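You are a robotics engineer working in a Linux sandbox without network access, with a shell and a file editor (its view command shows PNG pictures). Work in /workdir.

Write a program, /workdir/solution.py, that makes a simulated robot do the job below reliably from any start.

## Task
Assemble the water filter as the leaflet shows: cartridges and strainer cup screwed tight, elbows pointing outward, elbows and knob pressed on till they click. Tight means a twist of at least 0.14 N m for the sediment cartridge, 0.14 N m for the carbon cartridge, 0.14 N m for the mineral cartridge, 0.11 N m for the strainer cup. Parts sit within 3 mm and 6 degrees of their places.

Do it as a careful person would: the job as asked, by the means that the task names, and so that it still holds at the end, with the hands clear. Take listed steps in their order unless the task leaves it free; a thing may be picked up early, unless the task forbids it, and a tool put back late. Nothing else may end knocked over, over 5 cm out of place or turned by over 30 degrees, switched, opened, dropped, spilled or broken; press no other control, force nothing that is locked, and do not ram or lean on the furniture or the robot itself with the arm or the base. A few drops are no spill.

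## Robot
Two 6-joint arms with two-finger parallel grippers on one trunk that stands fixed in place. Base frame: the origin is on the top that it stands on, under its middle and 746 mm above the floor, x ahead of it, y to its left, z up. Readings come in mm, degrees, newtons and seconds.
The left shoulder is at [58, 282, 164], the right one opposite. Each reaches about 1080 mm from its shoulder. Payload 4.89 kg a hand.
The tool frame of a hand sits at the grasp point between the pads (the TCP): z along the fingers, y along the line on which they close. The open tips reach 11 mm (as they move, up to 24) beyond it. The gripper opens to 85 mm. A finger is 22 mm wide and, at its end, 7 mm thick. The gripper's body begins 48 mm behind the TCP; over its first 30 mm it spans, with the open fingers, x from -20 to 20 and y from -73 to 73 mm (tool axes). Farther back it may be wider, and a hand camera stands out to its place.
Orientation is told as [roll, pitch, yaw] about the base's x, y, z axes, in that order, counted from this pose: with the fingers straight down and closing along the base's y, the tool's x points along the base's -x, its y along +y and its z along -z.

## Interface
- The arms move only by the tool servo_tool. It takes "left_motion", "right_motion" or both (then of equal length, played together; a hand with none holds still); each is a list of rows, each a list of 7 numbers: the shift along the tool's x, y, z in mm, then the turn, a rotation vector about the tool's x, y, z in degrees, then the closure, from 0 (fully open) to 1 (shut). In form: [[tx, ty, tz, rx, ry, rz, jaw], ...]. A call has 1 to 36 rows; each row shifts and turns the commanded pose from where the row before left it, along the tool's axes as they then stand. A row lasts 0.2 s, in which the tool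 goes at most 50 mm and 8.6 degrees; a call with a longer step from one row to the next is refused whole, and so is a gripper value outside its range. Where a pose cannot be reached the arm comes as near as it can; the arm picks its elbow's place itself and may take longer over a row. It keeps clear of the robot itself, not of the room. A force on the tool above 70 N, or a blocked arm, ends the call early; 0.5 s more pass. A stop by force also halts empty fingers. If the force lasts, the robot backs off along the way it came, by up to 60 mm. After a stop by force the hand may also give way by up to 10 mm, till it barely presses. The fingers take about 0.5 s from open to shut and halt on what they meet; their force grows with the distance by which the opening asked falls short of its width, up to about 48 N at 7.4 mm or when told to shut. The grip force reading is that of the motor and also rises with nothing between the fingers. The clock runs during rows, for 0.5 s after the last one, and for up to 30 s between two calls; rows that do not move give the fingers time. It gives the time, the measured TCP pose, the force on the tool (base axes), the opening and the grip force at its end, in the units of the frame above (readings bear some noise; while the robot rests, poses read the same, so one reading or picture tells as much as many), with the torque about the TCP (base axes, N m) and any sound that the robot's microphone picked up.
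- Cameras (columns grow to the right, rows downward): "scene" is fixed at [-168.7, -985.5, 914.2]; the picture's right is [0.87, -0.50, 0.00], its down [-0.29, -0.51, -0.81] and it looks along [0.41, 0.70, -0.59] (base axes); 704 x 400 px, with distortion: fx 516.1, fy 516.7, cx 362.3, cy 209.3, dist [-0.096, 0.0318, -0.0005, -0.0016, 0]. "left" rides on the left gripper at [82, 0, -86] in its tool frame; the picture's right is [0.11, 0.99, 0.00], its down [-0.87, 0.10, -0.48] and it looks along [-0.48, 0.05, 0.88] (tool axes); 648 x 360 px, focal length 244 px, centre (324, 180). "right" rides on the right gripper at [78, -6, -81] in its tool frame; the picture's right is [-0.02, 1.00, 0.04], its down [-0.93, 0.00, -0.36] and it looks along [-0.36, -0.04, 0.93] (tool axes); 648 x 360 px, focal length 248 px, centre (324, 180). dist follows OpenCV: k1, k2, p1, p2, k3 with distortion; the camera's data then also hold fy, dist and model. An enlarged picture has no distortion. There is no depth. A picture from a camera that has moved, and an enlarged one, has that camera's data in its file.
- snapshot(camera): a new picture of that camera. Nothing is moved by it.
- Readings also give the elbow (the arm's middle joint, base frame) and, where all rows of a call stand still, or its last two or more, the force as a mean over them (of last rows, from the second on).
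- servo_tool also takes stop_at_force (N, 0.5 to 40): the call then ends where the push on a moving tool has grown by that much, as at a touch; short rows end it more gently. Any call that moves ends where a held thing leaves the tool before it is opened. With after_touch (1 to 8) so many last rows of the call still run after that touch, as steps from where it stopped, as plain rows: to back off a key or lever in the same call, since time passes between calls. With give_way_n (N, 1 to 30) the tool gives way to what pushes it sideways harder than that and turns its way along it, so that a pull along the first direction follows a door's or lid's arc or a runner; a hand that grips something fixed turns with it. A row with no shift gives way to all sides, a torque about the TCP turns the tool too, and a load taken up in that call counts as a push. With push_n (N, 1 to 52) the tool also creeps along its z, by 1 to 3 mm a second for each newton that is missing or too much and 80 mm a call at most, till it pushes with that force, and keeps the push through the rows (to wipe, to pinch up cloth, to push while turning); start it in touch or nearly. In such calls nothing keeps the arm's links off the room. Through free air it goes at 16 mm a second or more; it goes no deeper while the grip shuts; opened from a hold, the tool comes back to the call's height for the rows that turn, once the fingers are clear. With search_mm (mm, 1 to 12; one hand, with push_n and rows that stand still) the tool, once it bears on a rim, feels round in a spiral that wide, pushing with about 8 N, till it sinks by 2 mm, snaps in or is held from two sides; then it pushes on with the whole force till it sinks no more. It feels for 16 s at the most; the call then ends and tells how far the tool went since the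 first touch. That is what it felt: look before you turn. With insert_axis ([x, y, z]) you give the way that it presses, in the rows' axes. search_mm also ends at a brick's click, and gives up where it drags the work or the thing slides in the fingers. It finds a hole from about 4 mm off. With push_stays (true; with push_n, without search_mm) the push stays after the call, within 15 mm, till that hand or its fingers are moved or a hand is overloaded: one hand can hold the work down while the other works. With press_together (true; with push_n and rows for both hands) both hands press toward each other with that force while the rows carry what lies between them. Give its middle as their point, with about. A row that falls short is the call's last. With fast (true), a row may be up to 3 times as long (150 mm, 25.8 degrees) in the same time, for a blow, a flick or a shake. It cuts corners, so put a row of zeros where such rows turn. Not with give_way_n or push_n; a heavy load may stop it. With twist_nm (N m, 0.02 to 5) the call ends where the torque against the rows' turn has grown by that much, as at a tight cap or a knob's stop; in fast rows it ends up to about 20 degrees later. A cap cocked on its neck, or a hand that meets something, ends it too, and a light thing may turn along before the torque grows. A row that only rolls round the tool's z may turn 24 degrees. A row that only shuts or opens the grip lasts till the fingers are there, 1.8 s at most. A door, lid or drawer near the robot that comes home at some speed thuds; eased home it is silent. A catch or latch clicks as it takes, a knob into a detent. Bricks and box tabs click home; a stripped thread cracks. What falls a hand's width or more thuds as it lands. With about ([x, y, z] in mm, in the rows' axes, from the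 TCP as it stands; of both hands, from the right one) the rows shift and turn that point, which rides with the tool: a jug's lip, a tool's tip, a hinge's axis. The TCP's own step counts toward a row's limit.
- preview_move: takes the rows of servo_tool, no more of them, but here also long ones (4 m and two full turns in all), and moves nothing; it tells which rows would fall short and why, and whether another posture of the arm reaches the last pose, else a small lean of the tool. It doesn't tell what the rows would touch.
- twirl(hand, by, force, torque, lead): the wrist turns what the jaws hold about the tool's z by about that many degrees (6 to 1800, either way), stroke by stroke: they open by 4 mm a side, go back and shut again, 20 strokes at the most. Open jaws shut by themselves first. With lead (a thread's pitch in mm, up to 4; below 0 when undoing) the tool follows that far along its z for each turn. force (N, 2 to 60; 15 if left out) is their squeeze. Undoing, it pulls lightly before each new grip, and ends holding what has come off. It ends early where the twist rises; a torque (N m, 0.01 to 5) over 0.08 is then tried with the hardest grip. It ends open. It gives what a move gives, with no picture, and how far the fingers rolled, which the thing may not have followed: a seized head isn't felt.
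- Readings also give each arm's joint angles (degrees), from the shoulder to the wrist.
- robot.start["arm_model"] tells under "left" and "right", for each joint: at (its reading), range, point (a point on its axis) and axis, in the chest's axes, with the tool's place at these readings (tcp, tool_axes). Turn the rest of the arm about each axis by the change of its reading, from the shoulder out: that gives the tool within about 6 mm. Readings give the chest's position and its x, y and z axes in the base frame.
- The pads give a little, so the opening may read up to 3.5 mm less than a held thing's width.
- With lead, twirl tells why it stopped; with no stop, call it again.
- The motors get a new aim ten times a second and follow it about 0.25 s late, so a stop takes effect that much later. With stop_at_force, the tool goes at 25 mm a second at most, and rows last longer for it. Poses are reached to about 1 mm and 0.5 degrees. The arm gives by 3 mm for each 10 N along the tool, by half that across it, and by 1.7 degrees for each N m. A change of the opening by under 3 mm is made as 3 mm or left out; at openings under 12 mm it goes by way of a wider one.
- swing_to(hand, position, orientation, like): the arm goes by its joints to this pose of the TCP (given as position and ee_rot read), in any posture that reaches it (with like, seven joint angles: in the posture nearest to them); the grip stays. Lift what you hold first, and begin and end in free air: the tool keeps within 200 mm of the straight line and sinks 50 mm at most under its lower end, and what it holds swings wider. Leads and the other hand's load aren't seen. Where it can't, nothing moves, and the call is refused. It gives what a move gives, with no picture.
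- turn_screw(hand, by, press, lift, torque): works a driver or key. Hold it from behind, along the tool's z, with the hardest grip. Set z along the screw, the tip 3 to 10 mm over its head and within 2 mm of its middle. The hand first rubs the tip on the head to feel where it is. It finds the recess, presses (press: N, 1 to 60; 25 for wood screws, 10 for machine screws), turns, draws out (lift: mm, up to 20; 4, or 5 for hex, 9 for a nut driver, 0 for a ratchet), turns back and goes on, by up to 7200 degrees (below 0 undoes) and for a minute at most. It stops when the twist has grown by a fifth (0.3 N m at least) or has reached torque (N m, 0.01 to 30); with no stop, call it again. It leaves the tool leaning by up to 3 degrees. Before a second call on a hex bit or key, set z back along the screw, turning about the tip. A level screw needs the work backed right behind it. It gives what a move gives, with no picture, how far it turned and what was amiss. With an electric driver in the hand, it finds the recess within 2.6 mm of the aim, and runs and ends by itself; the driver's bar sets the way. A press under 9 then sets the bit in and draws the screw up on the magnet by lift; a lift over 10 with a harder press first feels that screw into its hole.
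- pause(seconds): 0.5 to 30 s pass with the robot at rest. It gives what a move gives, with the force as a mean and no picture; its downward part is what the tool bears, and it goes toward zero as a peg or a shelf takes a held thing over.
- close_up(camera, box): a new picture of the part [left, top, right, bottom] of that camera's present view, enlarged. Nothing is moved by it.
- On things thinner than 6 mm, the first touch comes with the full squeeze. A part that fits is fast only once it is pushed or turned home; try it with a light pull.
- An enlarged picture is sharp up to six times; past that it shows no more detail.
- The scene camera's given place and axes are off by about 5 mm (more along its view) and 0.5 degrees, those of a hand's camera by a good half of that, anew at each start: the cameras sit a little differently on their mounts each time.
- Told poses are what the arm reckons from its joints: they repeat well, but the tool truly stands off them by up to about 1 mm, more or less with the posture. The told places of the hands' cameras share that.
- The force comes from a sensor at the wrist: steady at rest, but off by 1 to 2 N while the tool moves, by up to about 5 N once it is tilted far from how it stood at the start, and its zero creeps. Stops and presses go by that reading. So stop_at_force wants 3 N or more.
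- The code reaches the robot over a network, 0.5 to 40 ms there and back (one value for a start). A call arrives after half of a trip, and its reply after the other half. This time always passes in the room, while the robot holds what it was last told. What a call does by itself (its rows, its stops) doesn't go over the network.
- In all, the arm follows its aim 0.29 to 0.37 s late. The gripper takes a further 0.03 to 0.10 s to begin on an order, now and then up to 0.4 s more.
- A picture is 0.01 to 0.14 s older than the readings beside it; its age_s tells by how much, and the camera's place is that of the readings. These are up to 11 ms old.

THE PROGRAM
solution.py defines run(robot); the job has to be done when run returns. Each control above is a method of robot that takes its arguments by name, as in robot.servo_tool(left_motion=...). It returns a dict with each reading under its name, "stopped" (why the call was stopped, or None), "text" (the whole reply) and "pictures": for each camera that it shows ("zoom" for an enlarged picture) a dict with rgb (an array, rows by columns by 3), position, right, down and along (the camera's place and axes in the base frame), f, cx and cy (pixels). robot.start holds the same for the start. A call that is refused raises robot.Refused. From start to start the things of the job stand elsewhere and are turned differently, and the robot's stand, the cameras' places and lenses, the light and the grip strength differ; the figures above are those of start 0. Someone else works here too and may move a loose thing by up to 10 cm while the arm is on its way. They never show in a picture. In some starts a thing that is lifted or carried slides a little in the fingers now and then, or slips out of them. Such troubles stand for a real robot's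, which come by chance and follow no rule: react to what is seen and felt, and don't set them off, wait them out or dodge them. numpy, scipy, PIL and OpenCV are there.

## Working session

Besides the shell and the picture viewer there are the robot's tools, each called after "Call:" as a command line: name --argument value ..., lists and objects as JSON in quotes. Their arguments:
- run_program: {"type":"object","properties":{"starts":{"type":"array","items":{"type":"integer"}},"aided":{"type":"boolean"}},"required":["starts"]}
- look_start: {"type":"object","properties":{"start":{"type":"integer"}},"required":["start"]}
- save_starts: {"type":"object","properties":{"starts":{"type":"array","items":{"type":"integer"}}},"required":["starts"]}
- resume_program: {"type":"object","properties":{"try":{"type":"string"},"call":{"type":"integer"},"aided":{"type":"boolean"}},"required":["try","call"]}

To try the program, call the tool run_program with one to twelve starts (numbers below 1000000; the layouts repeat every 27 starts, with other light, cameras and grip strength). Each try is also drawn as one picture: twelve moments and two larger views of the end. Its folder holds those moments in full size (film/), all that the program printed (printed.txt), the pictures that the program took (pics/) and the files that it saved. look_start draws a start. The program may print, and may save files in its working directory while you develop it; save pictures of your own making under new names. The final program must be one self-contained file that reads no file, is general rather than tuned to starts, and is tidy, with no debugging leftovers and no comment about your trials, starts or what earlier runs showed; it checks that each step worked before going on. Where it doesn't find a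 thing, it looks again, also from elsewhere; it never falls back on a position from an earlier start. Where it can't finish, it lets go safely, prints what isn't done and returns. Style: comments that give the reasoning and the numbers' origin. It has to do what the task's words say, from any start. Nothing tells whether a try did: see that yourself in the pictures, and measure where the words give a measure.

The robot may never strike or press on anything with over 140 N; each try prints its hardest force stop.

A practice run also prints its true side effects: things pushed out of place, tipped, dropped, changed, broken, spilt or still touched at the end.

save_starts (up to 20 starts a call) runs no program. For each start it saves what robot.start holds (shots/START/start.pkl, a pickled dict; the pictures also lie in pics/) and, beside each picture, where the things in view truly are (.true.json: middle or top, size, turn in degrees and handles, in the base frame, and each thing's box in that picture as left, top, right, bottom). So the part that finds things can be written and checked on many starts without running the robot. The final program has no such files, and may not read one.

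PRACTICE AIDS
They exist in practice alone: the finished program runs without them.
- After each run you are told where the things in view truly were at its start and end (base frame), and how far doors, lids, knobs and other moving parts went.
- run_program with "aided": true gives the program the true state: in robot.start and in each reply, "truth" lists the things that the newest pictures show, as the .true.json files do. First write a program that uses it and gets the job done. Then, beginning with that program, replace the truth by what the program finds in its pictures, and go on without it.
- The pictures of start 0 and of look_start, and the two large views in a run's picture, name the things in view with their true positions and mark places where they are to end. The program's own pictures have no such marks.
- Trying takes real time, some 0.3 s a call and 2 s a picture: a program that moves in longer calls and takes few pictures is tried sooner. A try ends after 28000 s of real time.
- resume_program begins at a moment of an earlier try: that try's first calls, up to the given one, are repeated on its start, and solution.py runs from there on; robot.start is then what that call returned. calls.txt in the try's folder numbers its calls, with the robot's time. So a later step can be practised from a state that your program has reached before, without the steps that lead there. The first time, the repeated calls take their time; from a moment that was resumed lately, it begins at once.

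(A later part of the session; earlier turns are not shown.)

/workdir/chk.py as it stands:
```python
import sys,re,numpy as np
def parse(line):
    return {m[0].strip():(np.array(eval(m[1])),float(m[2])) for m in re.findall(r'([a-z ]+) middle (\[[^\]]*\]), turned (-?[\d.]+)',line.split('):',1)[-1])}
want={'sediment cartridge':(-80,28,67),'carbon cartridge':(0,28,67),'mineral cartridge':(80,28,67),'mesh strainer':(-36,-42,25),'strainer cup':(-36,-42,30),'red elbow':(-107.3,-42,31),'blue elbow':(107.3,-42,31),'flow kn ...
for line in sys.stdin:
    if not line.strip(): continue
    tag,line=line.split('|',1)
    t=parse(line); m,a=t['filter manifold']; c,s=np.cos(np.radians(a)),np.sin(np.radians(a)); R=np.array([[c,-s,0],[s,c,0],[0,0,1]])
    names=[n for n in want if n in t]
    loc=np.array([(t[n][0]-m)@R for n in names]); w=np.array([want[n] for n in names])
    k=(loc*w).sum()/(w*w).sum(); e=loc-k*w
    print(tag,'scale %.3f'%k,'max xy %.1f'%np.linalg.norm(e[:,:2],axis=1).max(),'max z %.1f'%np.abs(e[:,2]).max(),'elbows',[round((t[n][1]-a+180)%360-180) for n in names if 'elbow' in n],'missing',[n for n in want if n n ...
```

View /workdir/runs/042_start559/film.png

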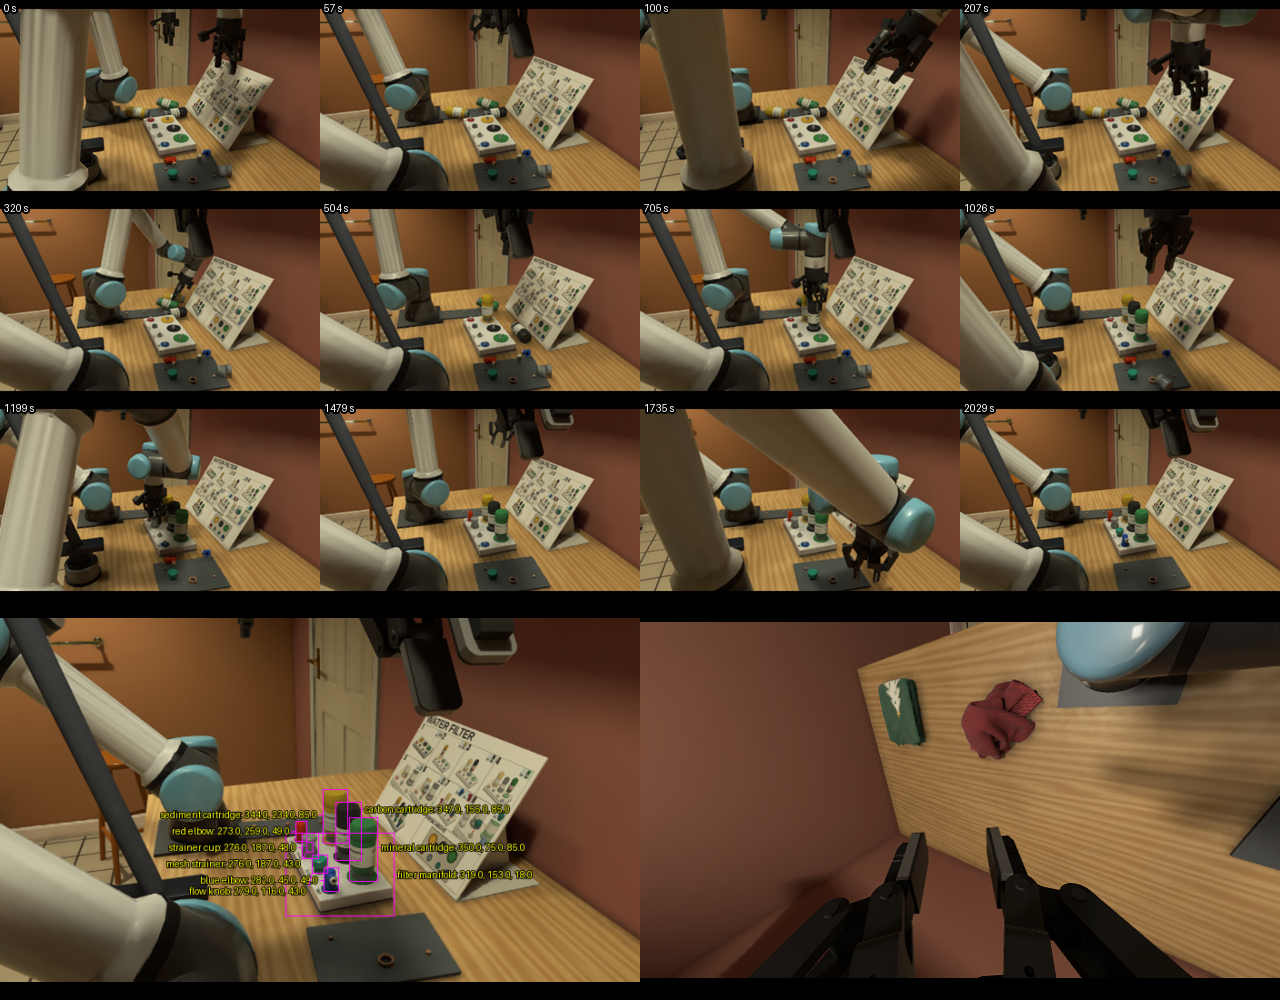

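```bash
cd /workdir; cat src/80_handle.py src/90_job.py
```

```text
# ---------------------------------------------------------------------------
# Handling a part
# ---------------------------------------------------------------------------

PRESS = 54.0  # N; push fits take up to 45, and the robot stops at 70
DRAG = 25.0  # N; the bare manifold slides under about half of this
HOLD_DOWN = 12.0  # N; makes a thread catch, and keeps the loose manifold from turning along
SNUG, TIGHT = 0.1, 0.3  # N m; a free thread takes 0.03, and the task asks for at most 0.14


class Handling:
    """Carries out one move, from reaching for the part to being clear of it again."""

    def __init__(self, lookout, move):
        self.lookout, self.pilot, self.table = lookout, lookout.pilot, lookout.table
        self.move, self.part, self.hand, self.grip = move, move.thing.shape, move.hand, move.grip
        self.held = None  # the part in the tool's frame
        self.earlier_clicks = self.pilot.clicks

    def perform(self):
        pilot, hand, grip = self.pilot, self.hand, self.grip
        pilot.make_way_for(hand, self.move.swivel)
        pilot.jaws(hand, grip.opening)
        pilot.travel(hand, grip.tool(self.table.things[self.part].frame, HOVER))
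        thing = self.lookout.inspect(hand, self.part)
        # If it lies otherwise than was planned for, the move is planned anew.
        is_near = len(straight(pilot.tool(hand), grip.tool(thing.frame, HOVER), 8, 8)) == 2
        if is_near and grip.fits_in(pilot.room(hand, self.part, -4), thing.frame, gap=0):
            {"mount": self.mount, "put": self.put, "slide": self.slide}[self.move.kind](thing)

    def put(self, thing):
        with self.holding(thing), self.lifted(thing):
            self.carry_over(self.move.goal, LIFT)
            self.held = self.lookout.inspect_hold(self.hand, self.held)
            self.lower(self.move.goal, 20)
            self.table.note(thing.moved_to(self.move.goal))

    def slide(self, thing):
        """The arm gives under the friction, so a second stroke makes up for what is left."""
        with self.holding(thing):
            for _ in range(2):
                self.pilot.line(self.hand, self.move.goal @ inverse(self.held.frame), step=2,
                                turn=1, stop_at_force=DRAG if self.part is MANIFOLD else BUMP)
        self.table.note(thing.moved_to(self.move.goal))
        self.table.surveyed = False

    def mount(self, thing):
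        table, part = self.table, self.part
        if part.fastening == "screwed" or not table.is_on_port(thing):
            with self.holding(thing):
                self.grip = self.grip.narrowed()
                if not table.is_on_port(thing):
                    with self.lifted(thing):
                        self.offer()
                        self.sink()
                if part.fastening == "screwed":
                    self.screw()
        self.look_at_seat()
        if part.fastening == "pressed" and table.is_on_port(table.things[part]):
            self.press()
            self.look_at_seat()
        _, above, angle = table.misfit(table.things[part])
        # The task's limits, less the error of measuring. A click tells the height more surely.
        is_home = self.has_clicked() if part.fastening == "pressed" else above < 2
        if not is_home or angle > 5:
            raise Setback(f"the {part.name} sits {above:.1f} mm high and {angle:.0f} degrees off")
        table.mounted.append(part)

    def has_clicked(self):
        if self.pilot.clicks > self.earlier_clicks:
            self.table.clicked.add(self.part)
        return self.part in self.table.clicked

    def look_at_seat(self):
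        self.lookout.inspect(self.hand, MANIFOLD)
        self.table.note(self.lookout.inspect_seat(self.hand, self.part))

    def where(self):
        """The held part, in the base frame."""
        return self.held.moved_to(self.pilot.tool(self.hand) @ self.held.frame)

    def above_seat(self):
        return self.table.misfit(self.where())[1]

    def is_holding(self):
        """The pads give, so the opening may read up to 3.5 mm less than the width."""
        return -5 < self.pilot.opening(self.hand) - self.grip.width < 2.5

    def squeeze(self):
        """The thin mesh is spared the full force of the jaws."""
        reply = self.pilot.jaws(self.hand, self.grip.width - 3 if self.part is MESH else 0)
        if reply["stopped"] or not self.is_holding():
            raise Setback(f"the fingers missed the {self.part.name}")

    @contextlib.contextmanager
    def holding(self, thing):
        """Takes hold of the thing; whatever happens then, lets go of it and backs away."""
        pilot, hand, grip = self.pilot, self.hand, self.grip
        try:
            pilot.expect_free(pilot.line(hand, grip.tool(thing.frame, HOVER - 10)))
            pilot.expect_free(pilot.line(hand, grip.tool(thing.frame), step=4, stop_at_force=BUMP))
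            self.squeeze()
            hold = inverse(pilot.tool(hand)) @ thing.frame
            hold[1, 3] = grip.hold[1, 3]
            self.held = thing.moved_to(hold)
            yield
        finally:
            pilot.jaws(hand, self.grip.opening)
            pilot.shift(hand, -HOVER * pilot.tool(hand)[:3, 2], step=12)

    @contextlib.contextmanager
    def lifted(self, thing):
        """Lifts the held part. After a setback it is put back, rather than let go in the air."""
        self.pilot.expect_free(self.pilot.shift(self.hand, LIFT * Z, step=5, stop_at_force=BUMP))
        try:
            self.check_hold()
            yield
        except Setback:
            if self.is_holding():
                self.pilot.shift(self.hand, LIFT * Z, step=8)
                self.carry_over(thing.frame, LIFT)
                self.lower(thing.frame, 20)
            raise

    def carry_over(self, frame, height):
        tool = shifted(frame @ inverse(self.held.frame), height * Z)
        self.pilot.travel(self.hand, tool, self.held)
        self.check_hold()

    def check_hold(self):
        if not self.is_holding():
            raise Setback(f"the {self.part.name} slipped out")

    def lower(self, frame, from_height):
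        self.touch_down(frame @ inverse(self.held.frame), from_height)

    def touch_down(self, tool, from_height):
        """Goes to that height above this pose of the tool, then slowly on till it touches."""
        pilot, above = self.pilot, shifted(tool, from_height * Z)
        pilot.expect_free(pilot.line(self.hand, above, step=5, stop_at_force=BUMP))
        pilot.shift(self.hand, -(from_height + 3) * Z, step=1.5, stop_at_force=TOUCH)

    def offer(self):
        """Sets the part on its port. Seen from the same place, part and port share most errors."""
        on_manifold = inverse(self.table.things[MANIFOLD].frame) @ self.move.goal
        if self.part is CUP:
            self.check_mesh()
        self.carry_over(self.move.goal, 45)
        # The pad that hides the end of a spout also keeps it from twisting by much.
        self.held = self.lookout.inspect_hold(self.hand, self.held, twist=0.5)
        self.table.things[self.part] = self.where()
        goal = self.lookout.inspect(self.hand, MANIFOLD).frame @ on_manifold
        self.pilot.line(self.hand, shifted(goal @ inverse(self.held.frame), 40 * Z))
        self.lower(goal, 17)

    def check_mesh(self):
        """The mesh is loose till the cup covers it, so someone may have taken it out. It shows from
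        under the cup while that is still 100 mm up."""
        self.carry_over(self.move.goal, 100)
        self.table.things[CUP] = self.where()
        self.lookout.inspect(self.hand, MANIFOLD)
        self.table.mounted.remove(MESH)
        self.lookout.inspect_seat(self.hand, MESH)
        self.table.mounted.append(MESH)

    def sink(self):
        """A light push lets the chamfers guide the part in; failing that, it feels for the bore."""
        pilot, hand, entry = self.pilot, self.hand, self.part.entry * self.table.scale()
        if self.above_seat() > entry:
            pilot.follow(hand, [pilot.tool(hand)], still=10, push_n=BUMP)
        if self.above_seat() > entry:
            reply = pilot.follow(hand, [pilot.tool(hand)], push_n=BUMP, search_mm=4)
            if self.above_seat() > entry + 2 * ("held from" in reply["text"]):
                raise Setback(f"the {self.part.name} does not go onto its port")

    def press(self):
        """The part would slide between the pads, so the shut fingertips press on its top."""
        pilot, hand = self.pilot, self.hand
        viewpoint, top = pilot.tool(hand), self.table.things[self.part].at(self.part.height() * Z)
        pilot.jaws(hand, 0)
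        free_force = pilot.force(hand)[2]
        self.touch_down(pose(viewpoint[:3, :3], top + tip_reach(0) * Z), 6)
        for _ in range(14):
            missing = PRESS - (pilot.force(hand)[2] - free_force)
            if missing < 0 or pilot.clicks > self.earlier_clicks:
                break
            pilot.shift(hand, -min(2.5, 1 + missing / STIFFNESS) * Z)
        pilot.shift(hand, LIFT * Z, step=8)
        pilot.line(hand, viewpoint)
        pilot.jaws(hand, self.grip.opening)
        if not self.has_clicked():
            raise Setback(f"the {self.part.name} does not click")

    def stroke_poses(self):
        """The tool's poses, 3 degrees apart, through the arc in which it can turn the part; and
        how many come before the present one. Their height suits the part all down the thread."""
        seat, room = self.table.seated(self.part), self.pilot.room(self.hand, self.part)
        grasped = self.where().at(self.part.grip_heights[0] * Z)
        upright = self.grip.tool(pose(seat.frame[:3, :3], [*grasped[:2], seat.frame[2, 3] + 3]))
        yaw = heading(self.pilot.tool(self.hand)[:3, 0]) - heading(upright[:3, 0])

        def is_free(tool):
            return all(room.gap_at(shifted(tool, up * Z), self.grip.width + more) > LEAST_GAP
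                       for up in (-3, 4) for more in (0, 7))

        back, on = (list(itertools.takewhile(is_free, (
            turned(upright, rot(Z, yaw + way * angle), grasped) for angle in range(3, 300, 3))))
            for way in (1, -1))
        return [*reversed(back), turned(upright, rot(Z, yaw), grasped), *on], len(back)

    def screw(self):
        """Strokes run quickly till the twist rises, as the seal is met; then slowly, since the arm
        stops late and the thread's end is hard."""
        pilot, hand = self.pilot, self.hand
        arc, first = self.stroke_poses()
        axis, turned_by, is_snug = self.where().at(self.part.grip_heights[0] * Z), 0, False
        while turned_by < 1500:  # the threads have about 2.2 turns, and may take one to catch
            start, angle = pilot.tool(hand), 3 * (len(arc) - 1 - first)
            steps = spaced(0, min(angle, 36), 1) if is_snug else spaced(0, angle, 8)
            free_torque = pilot.torque(hand)[2]
            reply = pilot.follow(hand, [turned(start, rot(-Z, step), axis) for step in steps],
                                 still=0, push_n=HOLD_DOWN, twist_nm=TIGHT if is_snug else SNUG)
            # Weak jaws may slip round the part a little short of the twist that would stop them.
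            if is_snug and (reply["stopped"] or pilot.torque(hand)[2] - free_torque > 0.8 * TIGHT):
                return
            is_snug |= bool(reply["stopped"])
            turned_by += max(steps[-1], 15)
            pilot.jaws(hand, self.grip.width + 7)
            roll = pilot.joints(hand)[5]
            reached = np.argmin([abs(joints_for(hand, tool)[5] - roll) for tool in arc])
            first = np.clip(len(arc) - 13, 0, reached) if is_snug else 0
            pilot.follow(hand, [pilot.tool(hand), *arc[reached:first:-2], arc[first]])
            self.squeeze()
        raise Setback(f"the {self.part.name} does not get tight")


# ---------------------------------------------------------------------------
# The job
# ---------------------------------------------------------------------------

MOVES_PER_PART = 20  # a part takes three or four at most; the rest is for setbacks
VAIN_SURVEYS = 5  # a part that so many surveys in a row don't find is no longer on the table


class Fitter:
    """Mounts the parts one by one. After any setback it finds out afresh how things stand."""

    def __init__(self, robot):
        self.table = Table()
        self.pilot = Pilot(robot, self.table)
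        self.lookout = Lookout(self.pilot)
        self.vain_surveys = 0

    def get_clear(self):
        for hand in HANDS:
            rise = CRUISE + 10 - self.pilot.tool(hand)[2, 3]
            if rise > 0:
                self.pilot.shift(hand, rise * Z)

    def moves(self, part):
        table, lenses = self.table, self.pilot.lenses
        if not table.mounted and not leaves_room(table, lenses, table.things[MANIFOLD].frame, 3):
            yield from manifold_slides(table, lenses)
        yield from Planner(table, lenses, part).moves()

    def advance(self, part, choices):
        """Makes the next move for this part, drawn from so many of the best ones."""
        if not self.table.surveyed:
            self.get_clear()
            Survey(self.lookout).carry_out()
        self.vain_surveys = 0 if part in self.table.things else self.vain_surveys + 1
        if self.vain_surveys:
            raise Setback(f"the {part.name} is not to be seen")
        moves = self.moves(part)
        favourites = list(itertools.islice(moves, choices))
        DICE.shuffle(favourites)
        for move in itertools.islice(itertools.chain(favourites, moves), 30):
            with contextlib.suppress(NoWay):
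                Handling(self.lookout, move).perform()
                return
        raise Setback(f"no hand gets at the {part.name}")

    def assemble(self):
        self.pilot.draw_in()
        moves, setbacks, choices = collections.Counter(), collections.Counter(), 1
        while self.table.loose():
            part = self.table.loose()[0]
            if moves[part] >= MOVES_PER_PART or self.vain_surveys >= VAIN_SURVEYS:
                break
            try:
                self.advance(part, choices)
                choices = 1
            except Setback as setback:
                print(f"Setback: {setback}.")
                # One setback may be chance; if they repeat, the same move shouldn't be made again.
                choices = 1 + 3 * setbacks[part]
                setbacks[part] += 1
                self.table.surveyed = False
            moves[part] += part not in self.table.mounted
        self.get_clear()
        for hand in HANDS:
            self.pilot.make_way_for(hand)


def run(robot):
    fitter = Fitter(robot)
    try:
        fitter.assemble()
    except Setback as setback:
        print(f"The arms stay where they are: {setback}.")
    missing = ", ".join(part.name for part in fitter.table.loose())
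    print(f"Not done: {missing}." if missing else "The filter is assembled.")
```

Call:
run_program --starts '[569,572,575,578,581,584,587,590]'

```text
start 569: the program ran to its end; ended at 1401 s after 798 calls; force stops 0; side effects: none; picture: runs/043_start569/film.png
truly, at the start (base frame, mm): filter manifold middle [250.0, 117.0, 22.0], turned 3.0 degrees; mesh strainer middle [295.0, -39.0, 22.0], turned -8.0 degrees; sediment cartridge middle [259.0, 354.0, 60.0], turned 87.0 degrees; carbon cartridge middle [410.0, 252.0, 20.0], turned -51.0 degrees; mineral cartridge middle [179.0, 290.0, 27.0], turned -43.0 degrees; strainer cup middle [368.0, -37.0, 22.0], turned -62.0 degrees; red elbow middle [448.0, -101.0, 7.0], turned 82.0 degrees; blue elbow middle [421.0, -177.0, 7.0], turned -122.0 degrees; flow knob middle [287.0, -172.0, 19.0], turned 26.0 degrees; water filter leaflet middle [571.0, 147.0, 129.0], turned -83.0 degrees; fittings board middle [303.0, -104.0, 5.0], turned -78.0 degrees
truly, at the end (base frame, mm): filter manifold middle [249.0, 118.0, 22.0], turned 3.0 degrees; mesh strainer middle [215.0, 75.0, 46.0], turned 18.0 degrees; sediment cartridge middle [168.0, 141.0, 88.0], turned -30.0 degrees; carbon cartridge middle [247.0, 146.0, 88.0], turned 178.0 degrees; mineral cartridge middle [326.0, 150.0, 88.0], turned -18.0 degrees; strainer cup middle [215.0, 74.0, 52.0], turned -176.0 degrees; red elbow middle [145.0, 70.0, 53.0], turned 3.0 degrees; blue elbow middle [358.0, 83.0, 53.0], turned 4.0 degrees; flow knob middle [287.0, 78.0, 47.0], turned 49.0 degrees
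Setback: the strainer cup is not where it was thought to be.
The filter is assembled.

start 572: the program ran to its end; ended at 1267 s after 747 calls; force stops 0; side effects: none; picture: runs/043_start572/film.png
truly, at the start (base frame, mm): filter manifold middle [327.0, 51.0, 16.0], turned -7.0 degrees; mesh strainer middle [226.0, -71.0, 16.0], turned -118.0 degrees; sediment cartridge middle [359.0, 311.0, 24.0], turned 170.0 degrees; carbon cartridge middle [444.0, 381.0, 24.0], turned 167.0 degrees; mineral cartridge middle [244.0, 322.0, 24.0], turned 59.0 degrees; strainer cup middle [460.0, -149.0, 12.0], turned 91.0 degrees; red elbow middle [419.0, -115.0, 6.0], turned 60.0 degrees; blue elbow middle [309.0, -79.0, 10.0], turned -66.0 degrees; flow knob middle [210.0, -168.0, 13.0], turned -59.0 degrees; water filter leaflet middle [601.0, 92.0, 124.0], turned -95.0 degrees; cartridge board middle [327.0, 353.0, 0.0], turned -93.0 degrees; fittings board middle [306.0, -133.0, 0.0], turned -96.0 degrees
truly, at the end (base frame, mm): filter manifold middle [326.0, 51.0, 16.0], turned -7.0 degrees; mesh strainer middle [286.0, 15.0, 40.0], turned -126.0 degrees; sediment cartridge middle [252.0, 88.0, 82.0], turned -105.0 degrees; carbon cartridge middle [329.0, 78.0, 82.0], turned -99.0 degrees; mineral cartridge middle [407.0, 68.0, 82.0], turned -119.0 degrees; strainer cup middle [286.0, 15.0, 45.0], turned -43.0 degrees; red elbow middle [217.0, 24.0, 46.0], turned -7.0 degrees; blue elbow middle [425.0, -2.0, 46.0], turned -7.0 degrees; flow knob middle [356.0, 6.0, 41.0], turned -46.0 degrees
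The filter is assembled.

start 575: the program ran to its end; ended at 1337 s after 747 calls; force stops 0; side effects: none; picture: runs/043_start575/film.png
truly, at the start (base frame, mm): filter manifold middle [275.0, 138.0, 16.0], turned 180.0 degrees; mesh strainer middle [432.0, -131.0, 7.0], turned -142.0 degrees; sediment cartridge middle [324.0, 385.0, 24.0], turned -125.0 degrees; carbon cartridge middle [437.0, 288.0, 15.0], turned -157.0 degrees; mineral cartridge middle [224.0, 314.0, 23.0], turned 24.0 degrees; strainer cup middle [344.0, -25.0, 8.0], turned 1.0 degrees; red elbow middle [396.0, -202.0, 3.0], turned -67.0 degrees; blue elbow middle [324.0, -91.0, 10.0], turned -162.0 degrees; flow knob middle [251.0, -185.0, 13.0], turned 113.0 degrees; water filter leaflet middle [580.0, 94.0, 124.0], turned -94.0 degrees; cartridge board middle [328.0, 352.0, 0.0], turned -85.0 degrees; fittings board middle [276.0, -146.0, 0.0], turned -93.0 degrees
truly, at the end (base frame, mm): filter manifold middle [274.0, 137.0, 16.0], turned 180.0 degrees; mesh strainer middle [310.0, 179.0, 41.0], turned -111.0 degrees; sediment cartridge middle [353.0, 110.0, 82.0], turned 113.0 degrees; carbon cartridge middle [274.0, 110.0, 82.0], turned 87.0 degrees; mineral cartridge middle [196.0, 110.0, 82.0], turned 70.0 degrees; strainer cup middle [310.0, 179.0, 46.0], turned 128.0 degrees; blue elbow middle [169.0, 179.0, 47.0], turned -179.0 degrees; flow knob middle [239.0, 179.0, 41.0], turned 143.0 degrees
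The filter is assembled.

start 578: the program ran to its end; ended at 1445 s after 824 calls; force stops 0; side effects: none; picture: runs/043_start578/film.png
truly, at the start (base frame, mm): filter manifold middle [241.0, -5.0, 16.0], turned -173.0 degrees; mesh strainer middle [239.0, -336.0, 16.0], turned 174.0 degrees; sediment cartridge middle [256.0, 232.0, 24.0], turned -85.0 degrees; carbon cartridge middle [378.0, 134.0, 15.0], turned -79.0 degrees; mineral cartridge middle [178.0, 177.0, 24.0], turned 63.0 degrees; strainer cup middle [250.0, -213.0, 17.0], turned -7.0 degrees; red elbow middle [224.0, -271.0, 10.0], turned -19.0 degrees; blue elbow middle [378.0, -193.0, 1.0], turned -68.0 degrees; water filter leaflet middle [517.0, -52.0, 123.0], turned -95.0 degrees; fittings board middle [228.0, -282.0, -1.0], turned -93.0 degrees; cartridge board middle [263.0, 210.0, -1.0], turned -88.0 degrees
truly, at the end (base frame, mm): filter manifold middle [265.0, -7.0, 16.0], turned -171.0 degrees; mesh strainer middle [295.0, 40.0, 42.0], turned -157.0 degrees; sediment cartridge middle [351.0, -23.0, 85.0], turned -115.0 degrees; carbon cartridge middle [270.0, -36.0, 85.0], turned 112.0 degrees; mineral cartridge middle [188.0, -49.0, 85.0], turned 86.0 degrees; strainer cup middle [295.0, 41.0, 47.0], turned -1.0 degrees; red elbow middle [368.0, 52.0, 48.0], turned -171.0 degrees; blue elbow middle [149.0, 18.0, 48.0], turned -170.0 degrees; flow knob middle [222.0, 30.0, 42.0], turned 148.0 degrees
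The filter is assembled.

start 581: the program ran to its end; ended at 1362 s after 773 calls; force stops 0; side effects: none; picture: runs/043_start581/film.png
truly, at the start (base frame, mm): filter manifold middle [337.0, 28.0, 20.0], turned 5.0 degrees; mesh strainer middle [383.0, -183.0, 20.0], turned 13.0 degrees; sediment cartridge middle [355.0, 293.0, 28.0], turned -11.0 degrees; carbon cartridge middle [477.0, 272.0, 19.0], turned 6.0 degrees; mineral cartridge middle [197.0, 141.0, 19.0], turned 78.0 degrees; strainer cup middle [340.0, -72.0, 11.0], turned 54.0 degrees; red elbow middle [477.0, -192.0, 5.0], turned 50.0 degrees; blue elbow middle [336.0, -191.0, 14.0], turned -84.0 degrees; flow knob middle [280.0, -223.0, 17.0], turned -44.0 degrees; water filter leaflet middle [610.0, 93.0, 127.0], turned -84.0 degrees; cartridge board middle [310.0, 265.0, 3.0], turned -88.0 degrees; fittings board middle [340.0, -188.0, 3.0], turned -85.0 degrees
truly, at the end (base frame, mm): filter manifold middle [336.0, 28.0, 20.0], turned 5.0 degrees; mesh strainer middle [303.0, -18.0, 45.0], turned 67.0 degrees; sediment cartridge middle [253.0, 50.0, 88.0], turned 59.0 degrees; carbon cartridge middle [334.0, 57.0, 88.0], turned -24.0 degrees; mineral cartridge middle [415.0, 63.0, 88.0], turned -112.0 degrees; strainer cup middle [303.0, -17.0, 51.0], turned -51.0 degrees; red elbow middle [231.0, -23.0, 52.0], turned 4.0 degrees; blue elbow middle [449.0, -5.0, 52.0], turned 5.0 degrees; flow knob middle [377.0, -11.0, 45.0], turned -19.0 degrees
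The filter is assembled.

start 584: the program ran to its end; ended at 1533 s after 882 calls; force stops 1, the hardest at 100 N; side effects: none; picture: runs/043_start584/film.png
truly, at the start (base frame, mm): filter manifold middle [252.0, 28.0, 13.0], turned -180.0 degrees; mesh strainer middle [297.0, -240.0, 13.0], turned -86.0 degrees; sediment cartridge middle [309.0, 190.0, 21.0], turned 9.0 degrees; carbon cartridge middle [373.0, 360.0, 12.0], turned -88.0 degrees; mineral cartridge middle [53.0, 249.0, 12.0], turned -24.0 degrees; strainer cup middle [268.0, -120.0, 6.0], turned 76.0 degrees; red elbow middle [359.0, -227.0, 0.0], turned 126.0 degrees; blue elbow middle [358.0, -275.0, 0.0], turned -93.0 degrees; flow knob middle [119.0, -272.0, 11.0], turned -61.0 degrees; water filter leaflet middle [530.0, -38.0, 123.0], turned -98.0 degrees; cartridge board middle [253.0, 232.0, -2.0], turned -101.0 degrees; fittings board middle [219.0, -223.0, -2.0], turned -96.0 degrees
truly, at the end (base frame, mm): filter manifold middle [251.0, 32.0, 13.0], turned -178.0 degrees; mesh strainer middle [283.0, 72.0, 36.0], turned -55.0 degrees; sediment cartridge middle [326.0, 9.0, 75.0], turned 162.0 degrees; carbon cartridge middle [252.0, 6.0, 75.0], turned -79.0 degrees; mineral cartridge middle [178.0, 4.0, 75.0], turned -19.0 degrees; strainer cup middle [283.0, 72.0, 41.0], turned 41.0 degrees; red elbow middle [349.0, 74.0, 42.0], turned -178.0 degrees; blue elbow middle [151.0, 68.0, 42.0], turned -177.0 degrees; flow knob middle [216.0, 70.0, 37.0], turned -129.0 degrees
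Setback: stopped in row 6 (left hand): the held thing left the tool; the commanded pose is now the measured one.
The filter is assembled.

start 587: the program ran to its end; ended at 1326 s after 762 calls; force stops 0; side effects: none; picture: runs/043_start587/film.png
truly, at the start (base frame, mm): filter manifold middle [304.0, -64.0, 24.0], turned 0.0 degrees; mesh strainer middle [415.0, -264.0, 24.0], turned -2.0 degrees; sediment cartridge middle [321.0, 165.0, 31.0], turned 68.0 degrees; carbon cartridge middle [374.0, 244.0, 31.0], turned 154.0 degrees; strainer cup middle [353.0, -186.0, 24.0], turned -65.0 degrees; red elbow middle [223.0, -192.0, 13.0], turned 173.0 degrees; blue elbow middle [430.0, -208.0, 12.0], turned -174.0 degrees; flow knob middle [252.0, -285.0, 21.0], turned 72.0 degrees; water filter leaflet middle [551.0, 45.0, 131.0], turned -89.0 degrees; fittings board middle [323.0, -256.0, 7.0], turned -78.0 degrees; cartridge board middle [309.0, 207.0, 7.0], turned -95.0 degrees
truly, at the end (base frame, mm): filter manifold middle [304.0, -64.0, 24.0], turned 0.0 degrees; mesh strainer middle [267.0, -106.0, 49.0], turned 29.0 degrees; sediment cartridge middle [222.0, -35.0, 92.0], turned 100.0 degrees; carbon cartridge middle [304.0, -35.0, 92.0], turned 56.0 degrees; mineral cartridge middle [386.0, -35.0, 92.0], turned 4.0 degrees; strainer cup middle [267.0, -107.0, 54.0], turned -106.0 degrees; blue elbow middle [413.0, -107.0, 55.0], turned 0.0 degrees; flow knob middle [341.0, -107.0, 49.0], turned 82.0 degrees
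The filter is assembled.

start 590: the program ran to its end; ended at 1363 s after 793 calls; force stops 0; side effects: none; picture: runs/043_start590/film.png
truly, at the start (base frame, mm): filter manifold middle [289.0, 56.0, 16.0], turned 154.0 degrees; mesh strainer middle [444.0, -153.0, 8.0], turned 127.0 degrees; sediment cartridge middle [248.0, 277.0, 52.0], turned 76.0 degrees; carbon cartridge middle [413.0, 305.0, 15.0], turned 20.0 degrees; mineral cartridge middle [134.0, 250.0, 19.0], turned -109.0 degrees; strainer cup middle [271.0, -155.0, 16.0], turned 168.0 degrees; red elbow middle [211.0, -119.0, 4.0], turned 86.0 degrees; blue elbow middle [428.0, -243.0, 2.0], turned -120.0 degrees; flow knob middle [278.0, -191.0, 13.0], turned -135.0 degrees; water filter leaflet middle [571.0, 66.0, 125.0], turned -84.0 degrees; cartridge board middle [263.0, 299.0, 1.0], turned -83.0 degrees; fittings board middle [309.0, -197.0, 1.0], turned -86.0 degrees
truly, at the end (base frame, mm): filter manifold middle [288.0, 56.0, 16.0], turned 154.0 degrees; mesh strainer middle [335.0, 76.0, 39.0], turned 162.0 degrees; sediment cartridge middle [343.0, 1.0, 78.0], turned 95.0 degrees; carbon cartridge middle [277.0, 33.0, 78.0], turned 69.0 degrees; mineral cartridge middle [211.0, 65.0, 78.0], turned -36.0 degrees; strainer cup middle [335.0, 76.0, 44.0], turned 39.0 degrees; red elbow middle [394.0, 48.0, 45.0], turned 154.0 degrees; blue elbow middle [216.0, 135.0, 45.0], turned 154.0 degrees; flow knob middle [276.0, 106.0, 39.0], turned -101.0 degrees
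Setback: the blue elbow slipped out.
The filter is assembled.
```

```bash
cd /workdir; cmp solution.py old/solution_v10.py && echo same; python chk.py <<'EOF'
569|filter manifold middle [249.0, 118.0, 22.0], turned 3.0 degrees; mesh strainer middle [215.0, 75.0, 46.0], turned 18.0 degrees; sediment cartridge middle [168.0, 141.0, 88.0], turned -30.0 degrees; carbon cartridge middle [247.0, 146.0, 88.0], turned 178.0 degrees; mineral cartridge middle [326.0, 150.0, 88.0], turned -18.0 degrees; strainer cup middle [215.0, 74.0, 52.0], turned -176.0 degrees; red elbow middle [145.0, 70.0, 53.0], turned 3.0 degrees; blue elbow middle [358.0, 83.0, 53.0], turned 4.0 degrees; flow knob middle [287.0, 78.0, 47.0], turned 49.0 degrees
572|filter manifold middle [326.0, 51.0, 16.0], turned -7.0 degrees; mesh strainer middle [286.0, 15.0, 40.0], turned -126.0 degrees; sediment cartridge middle [252.0, 88.0, 82.0], turned -105.0 degrees; carbon cartridge middle [329.0, 78.0, 82.0], turned -99.0 degrees; mineral cartridge middle [407.0, 68.0, 82.0], turned -119.0 degrees; strainer cup middle [286.0, 15.0, 45.0], turned -43.0 degrees; red elbow middle [217.0, 24.0, 46.0], turned -7.0 degrees; blue elbow middle [425.0, -2.0, 46.0], turned -7.0 degrees; flow knob middle [356.0, 6.0, 41.0], turned -46.0 degrees
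575|filter manifold middle [274.0, 137.0, 16.0], turned 180.0 degrees; mesh strainer middle [310.0, 179.0, 41.0], turned -111.0 degrees; sediment cartridge middle [353.0, 110.0, 82.0], turned 113.0 degrees; carbon cartridge middle [274.0, 110.0, 82.0], turned 87.0 degrees; mineral cartridge middle [196.0, 110.0, 82.0], turned 70.0 degrees; strainer cup middle [310.0, 179.0, 46.0], turned 128.0 degrees; blue elbow middle [169.0, 179.0, 47.0], turned -179.0 degrees; flow knob middle [239.0, 179.0, 41.0], turned 143.0 degrees
578|filter manifold middle [265.0, -7.0, 16.0], turned -171.0 degrees; mesh strainer middle [295.0, 40.0, 42.0], turned -157.0 degrees; sediment cartridge middle [351.0, -23.0, 85.0], turned -115.0 degrees; carbon cartridge middle [270.0, -36.0, 85.0], turned 112.0 degrees; mineral cartridge middle [188.0, -49.0, 85.0], turned 86.0 degrees; strainer cup middle [295.0, 41.0, 47.0], turned -1.0 degrees; red elbow middle [368.0, 52.0, 48.0], turned -171.0 degrees; blue elbow middle [149.0, 18.0, 48.0], turned -170.0 degrees; flow knob middle [222.0, 30.0, 42.0], turned 148.0 degrees
581|filter manifold middle [336.0, 28.0, 20.0], turned 5.0 degrees; mesh strainer middle [303.0, -18.0, 45.0], turned 67.0 degrees; sediment cartridge middle [253.0, 50.0, 88.0], turned 59.0 degrees; carbon cartridge middle [334.0, 57.0, 88.0], turned -24.0 degrees; mineral cartridge middle [415.0, 63.0, 88.0], turned -112.0 degrees; strainer cup middle [303.0, -17.0, 51.0], turned -51.0 degrees; red elbow middle [231.0, -23.0, 52.0], turned 4.0 degrees; blue elbow middle [449.0, -5.0, 52.0], turned 5.0 degrees; flow knob middle [377.0, -11.0, 45.0], turned -19.0 degrees
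584|filter manifold middle [251.0, 32.0, 13.0], turned -178.0 degrees; mesh strainer middle [283.0, 72.0, 36.0], turned -55.0 degrees; sediment cartridge middle [326.0, 9.0, 75.0], turned 162.0 degrees; carbon cartridge middle [252.0, 6.0, 75.0], turned -79.0 degrees; mineral cartridge middle [178.0, 4.0, 75.0], turned -19.0 degrees; strainer cup middle [283.0, 72.0, 41.0], turned 41.0 degrees; red elbow middle [349.0, 74.0, 42.0], turned -178.0 degrees; blue elbow middle [151.0, 68.0, 42.0], turned -177.0 degrees; flow knob middle [216.0, 70.0, 37.0], turned -129.0 degrees
587|filter manifold middle [304.0, -64.0, 24.0], turned 0.0 degrees; mesh strainer middle [267.0, -106.0, 49.0], turned 29.0 degrees; sediment cartridge middle [222.0, -35.0, 92.0], turned 100.0 degrees; carbon cartridge middle [304.0, -35.0, 92.0], turned 56.0 degrees; mineral cartridge middle [386.0, -35.0, 92.0], turned 4.0 degrees; strainer cup middle [267.0, -107.0, 54.0], turned -106.0 degrees; blue elbow middle [413.0, -107.0, 55.0], turned 0.0 degrees; flow knob middle [341.0, -107.0, 49.0], turned 82.0 degrees
590|filter manifold middle [288.0, 56.0, 16.0], turned 154.0 degrees; mesh strainer middle [335.0, 76.0, 39.0], turned 162.0 degrees; sediment cartridge middle [343.0, 1.0, 78.0], turned 95.0 degrees; carbon cartridge middle [277.0, 33.0, 78.0], turned 69.0 degrees; mineral cartridge middle [211.0, 65.0, 78.0], turned -36.0 degrees; strainer cup middle [335.0, 76.0, 44.0], turned 39.0 degrees; red elbow middle [394.0, 48.0, 45.0], turned 154.0 degrees; blue elbow middle [216.0, 135.0, 45.0], turned 154.0 degrees; flow knob middle [276.0, 106.0, 39.0], turned -101.0 degrees
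EOF
head -c 1500 runs/043_start584/calls.txt; echo; grep -n -i -E "stop|force" runs/043_start584/calls.txt | grep -v -E "stop_at_force.*$" | cut -c1-260 | head -40; ls runs/043_start575/pics | tail -12; ls runs/043_start587/pics | tail -12
```

```text
same
569 scale 0.992 max xy 1.2 max z 0.8 elbows [0, 1] missing []
572 scale 0.977 max xy 0.9 max z 0.6 elbows [0, 0] missing []
575 scale 0.985 max xy 1.0 max z 0.5 elbows [1] missing ['red elbow']
578 scale 1.030 max xy 1.5 max z 0.3 elbows [0, 1] missing []
581 scale 1.017 max xy 1.1 max z 0.5 elbows [-1, 0] missing []
584 scale 0.926 max xy 0.9 max z 0.9 elbows [0, 1] missing []
587 scale 1.019 max xy 0.9 max z 0.6 elbows [0] missing ['red elbow']
590 scale 0.923 max xy 1.0 max z 0.4 elbows [0, 0] missing []
1 1.9 s servo_tool
2 4.0 s servo_tool
3 5.3 s servo_tool
4 7.0 s servo_tool
5 7.0 s preview_move
6 10.2 s servo_tool
7 10.2 s preview_move
8 13.2 s servo_tool
9 13.2 s close_up
10 13.2 s close_up
11 20.8 s preview_move
12 24.9 s servo_tool
13 24.9 s close_up
14 25.0 s preview_move
15 28.5 s servo_tool
16 28.5 s close_up
17 28.6 s close_up
18 28.7 s preview_move
19 31.6 s servo_tool
20 31.6 s close_up
21 31.7 s close_up
22 31.8 s preview_move
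23 35.7 s servo_tool
24 35.7 s close_up
25 35.8 s preview_move
26 38.7 s servo_tool
27 38.8 s close_up
28 38.9 s preview_move
29 41.8 s servo_tool
30 41.8 s close_up
31 41.9 s preview_move
32 44.2 s servo_tool
33 44.2 s close_up
34 44.3 s close_up
35 44.8 s preview_move
36 48.8 s servo_tool
37 48.8 s close_up
38 48.9 s preview_move
39 51.4 s servo_tool
40 51.4 s close_up
41 51.5 s close_up
42 52.1 s preview_move
43 56.6 s servo_tool
44 56.6 s close_up
45 56.7 s close_up
46 56.7 s close_up
47 56.8 s close_up
48 56.8 s close_up
49 56.9 s close_up
50 57.0 s preview_move
51 60.0 s servo_tool
52 60.0 s close_up
53 60.0 s close_up
54 60.1 s close_up
55 60.1 s close_up
56 60.1 s close_up
57 60.2 s close_up
58 60.4 s preview_move
59 62.9 s servo_tool
60 62.9 s close_up
61 62.9 s close_up
62 63.0 s close_up
63 63.0 s close_up
64 63.0 s close_up
65 63.1 s close_up
66 63.3 s preview_move
67 67.4 s servo_tool
68 67.5 s preview_move
69 72.8 s servo_tool
70 72.8 s close_up
71 72.9 s preview_move
72 76.8 s servo_tool
73 76.9 s close_up
74 76.9 s close_u
782_zoom.json
782_zoom.png
795_zoom.json
795_zoom.png
796_zoom.json
796_zoom.png
797_zoom.json
797_zoom.png
798_zoom.json
798_zoom.png
799_zoom.json
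799_zoom.png
798_zoom.json
798_zoom.png
810_zoom.json
810_zoom.png
811_zoom.json
811_zoom.png
812_zoom.json
812_zoom.png
813_zoom.json
813_zoom.png
814_zoom.json
814_zoom.png
```

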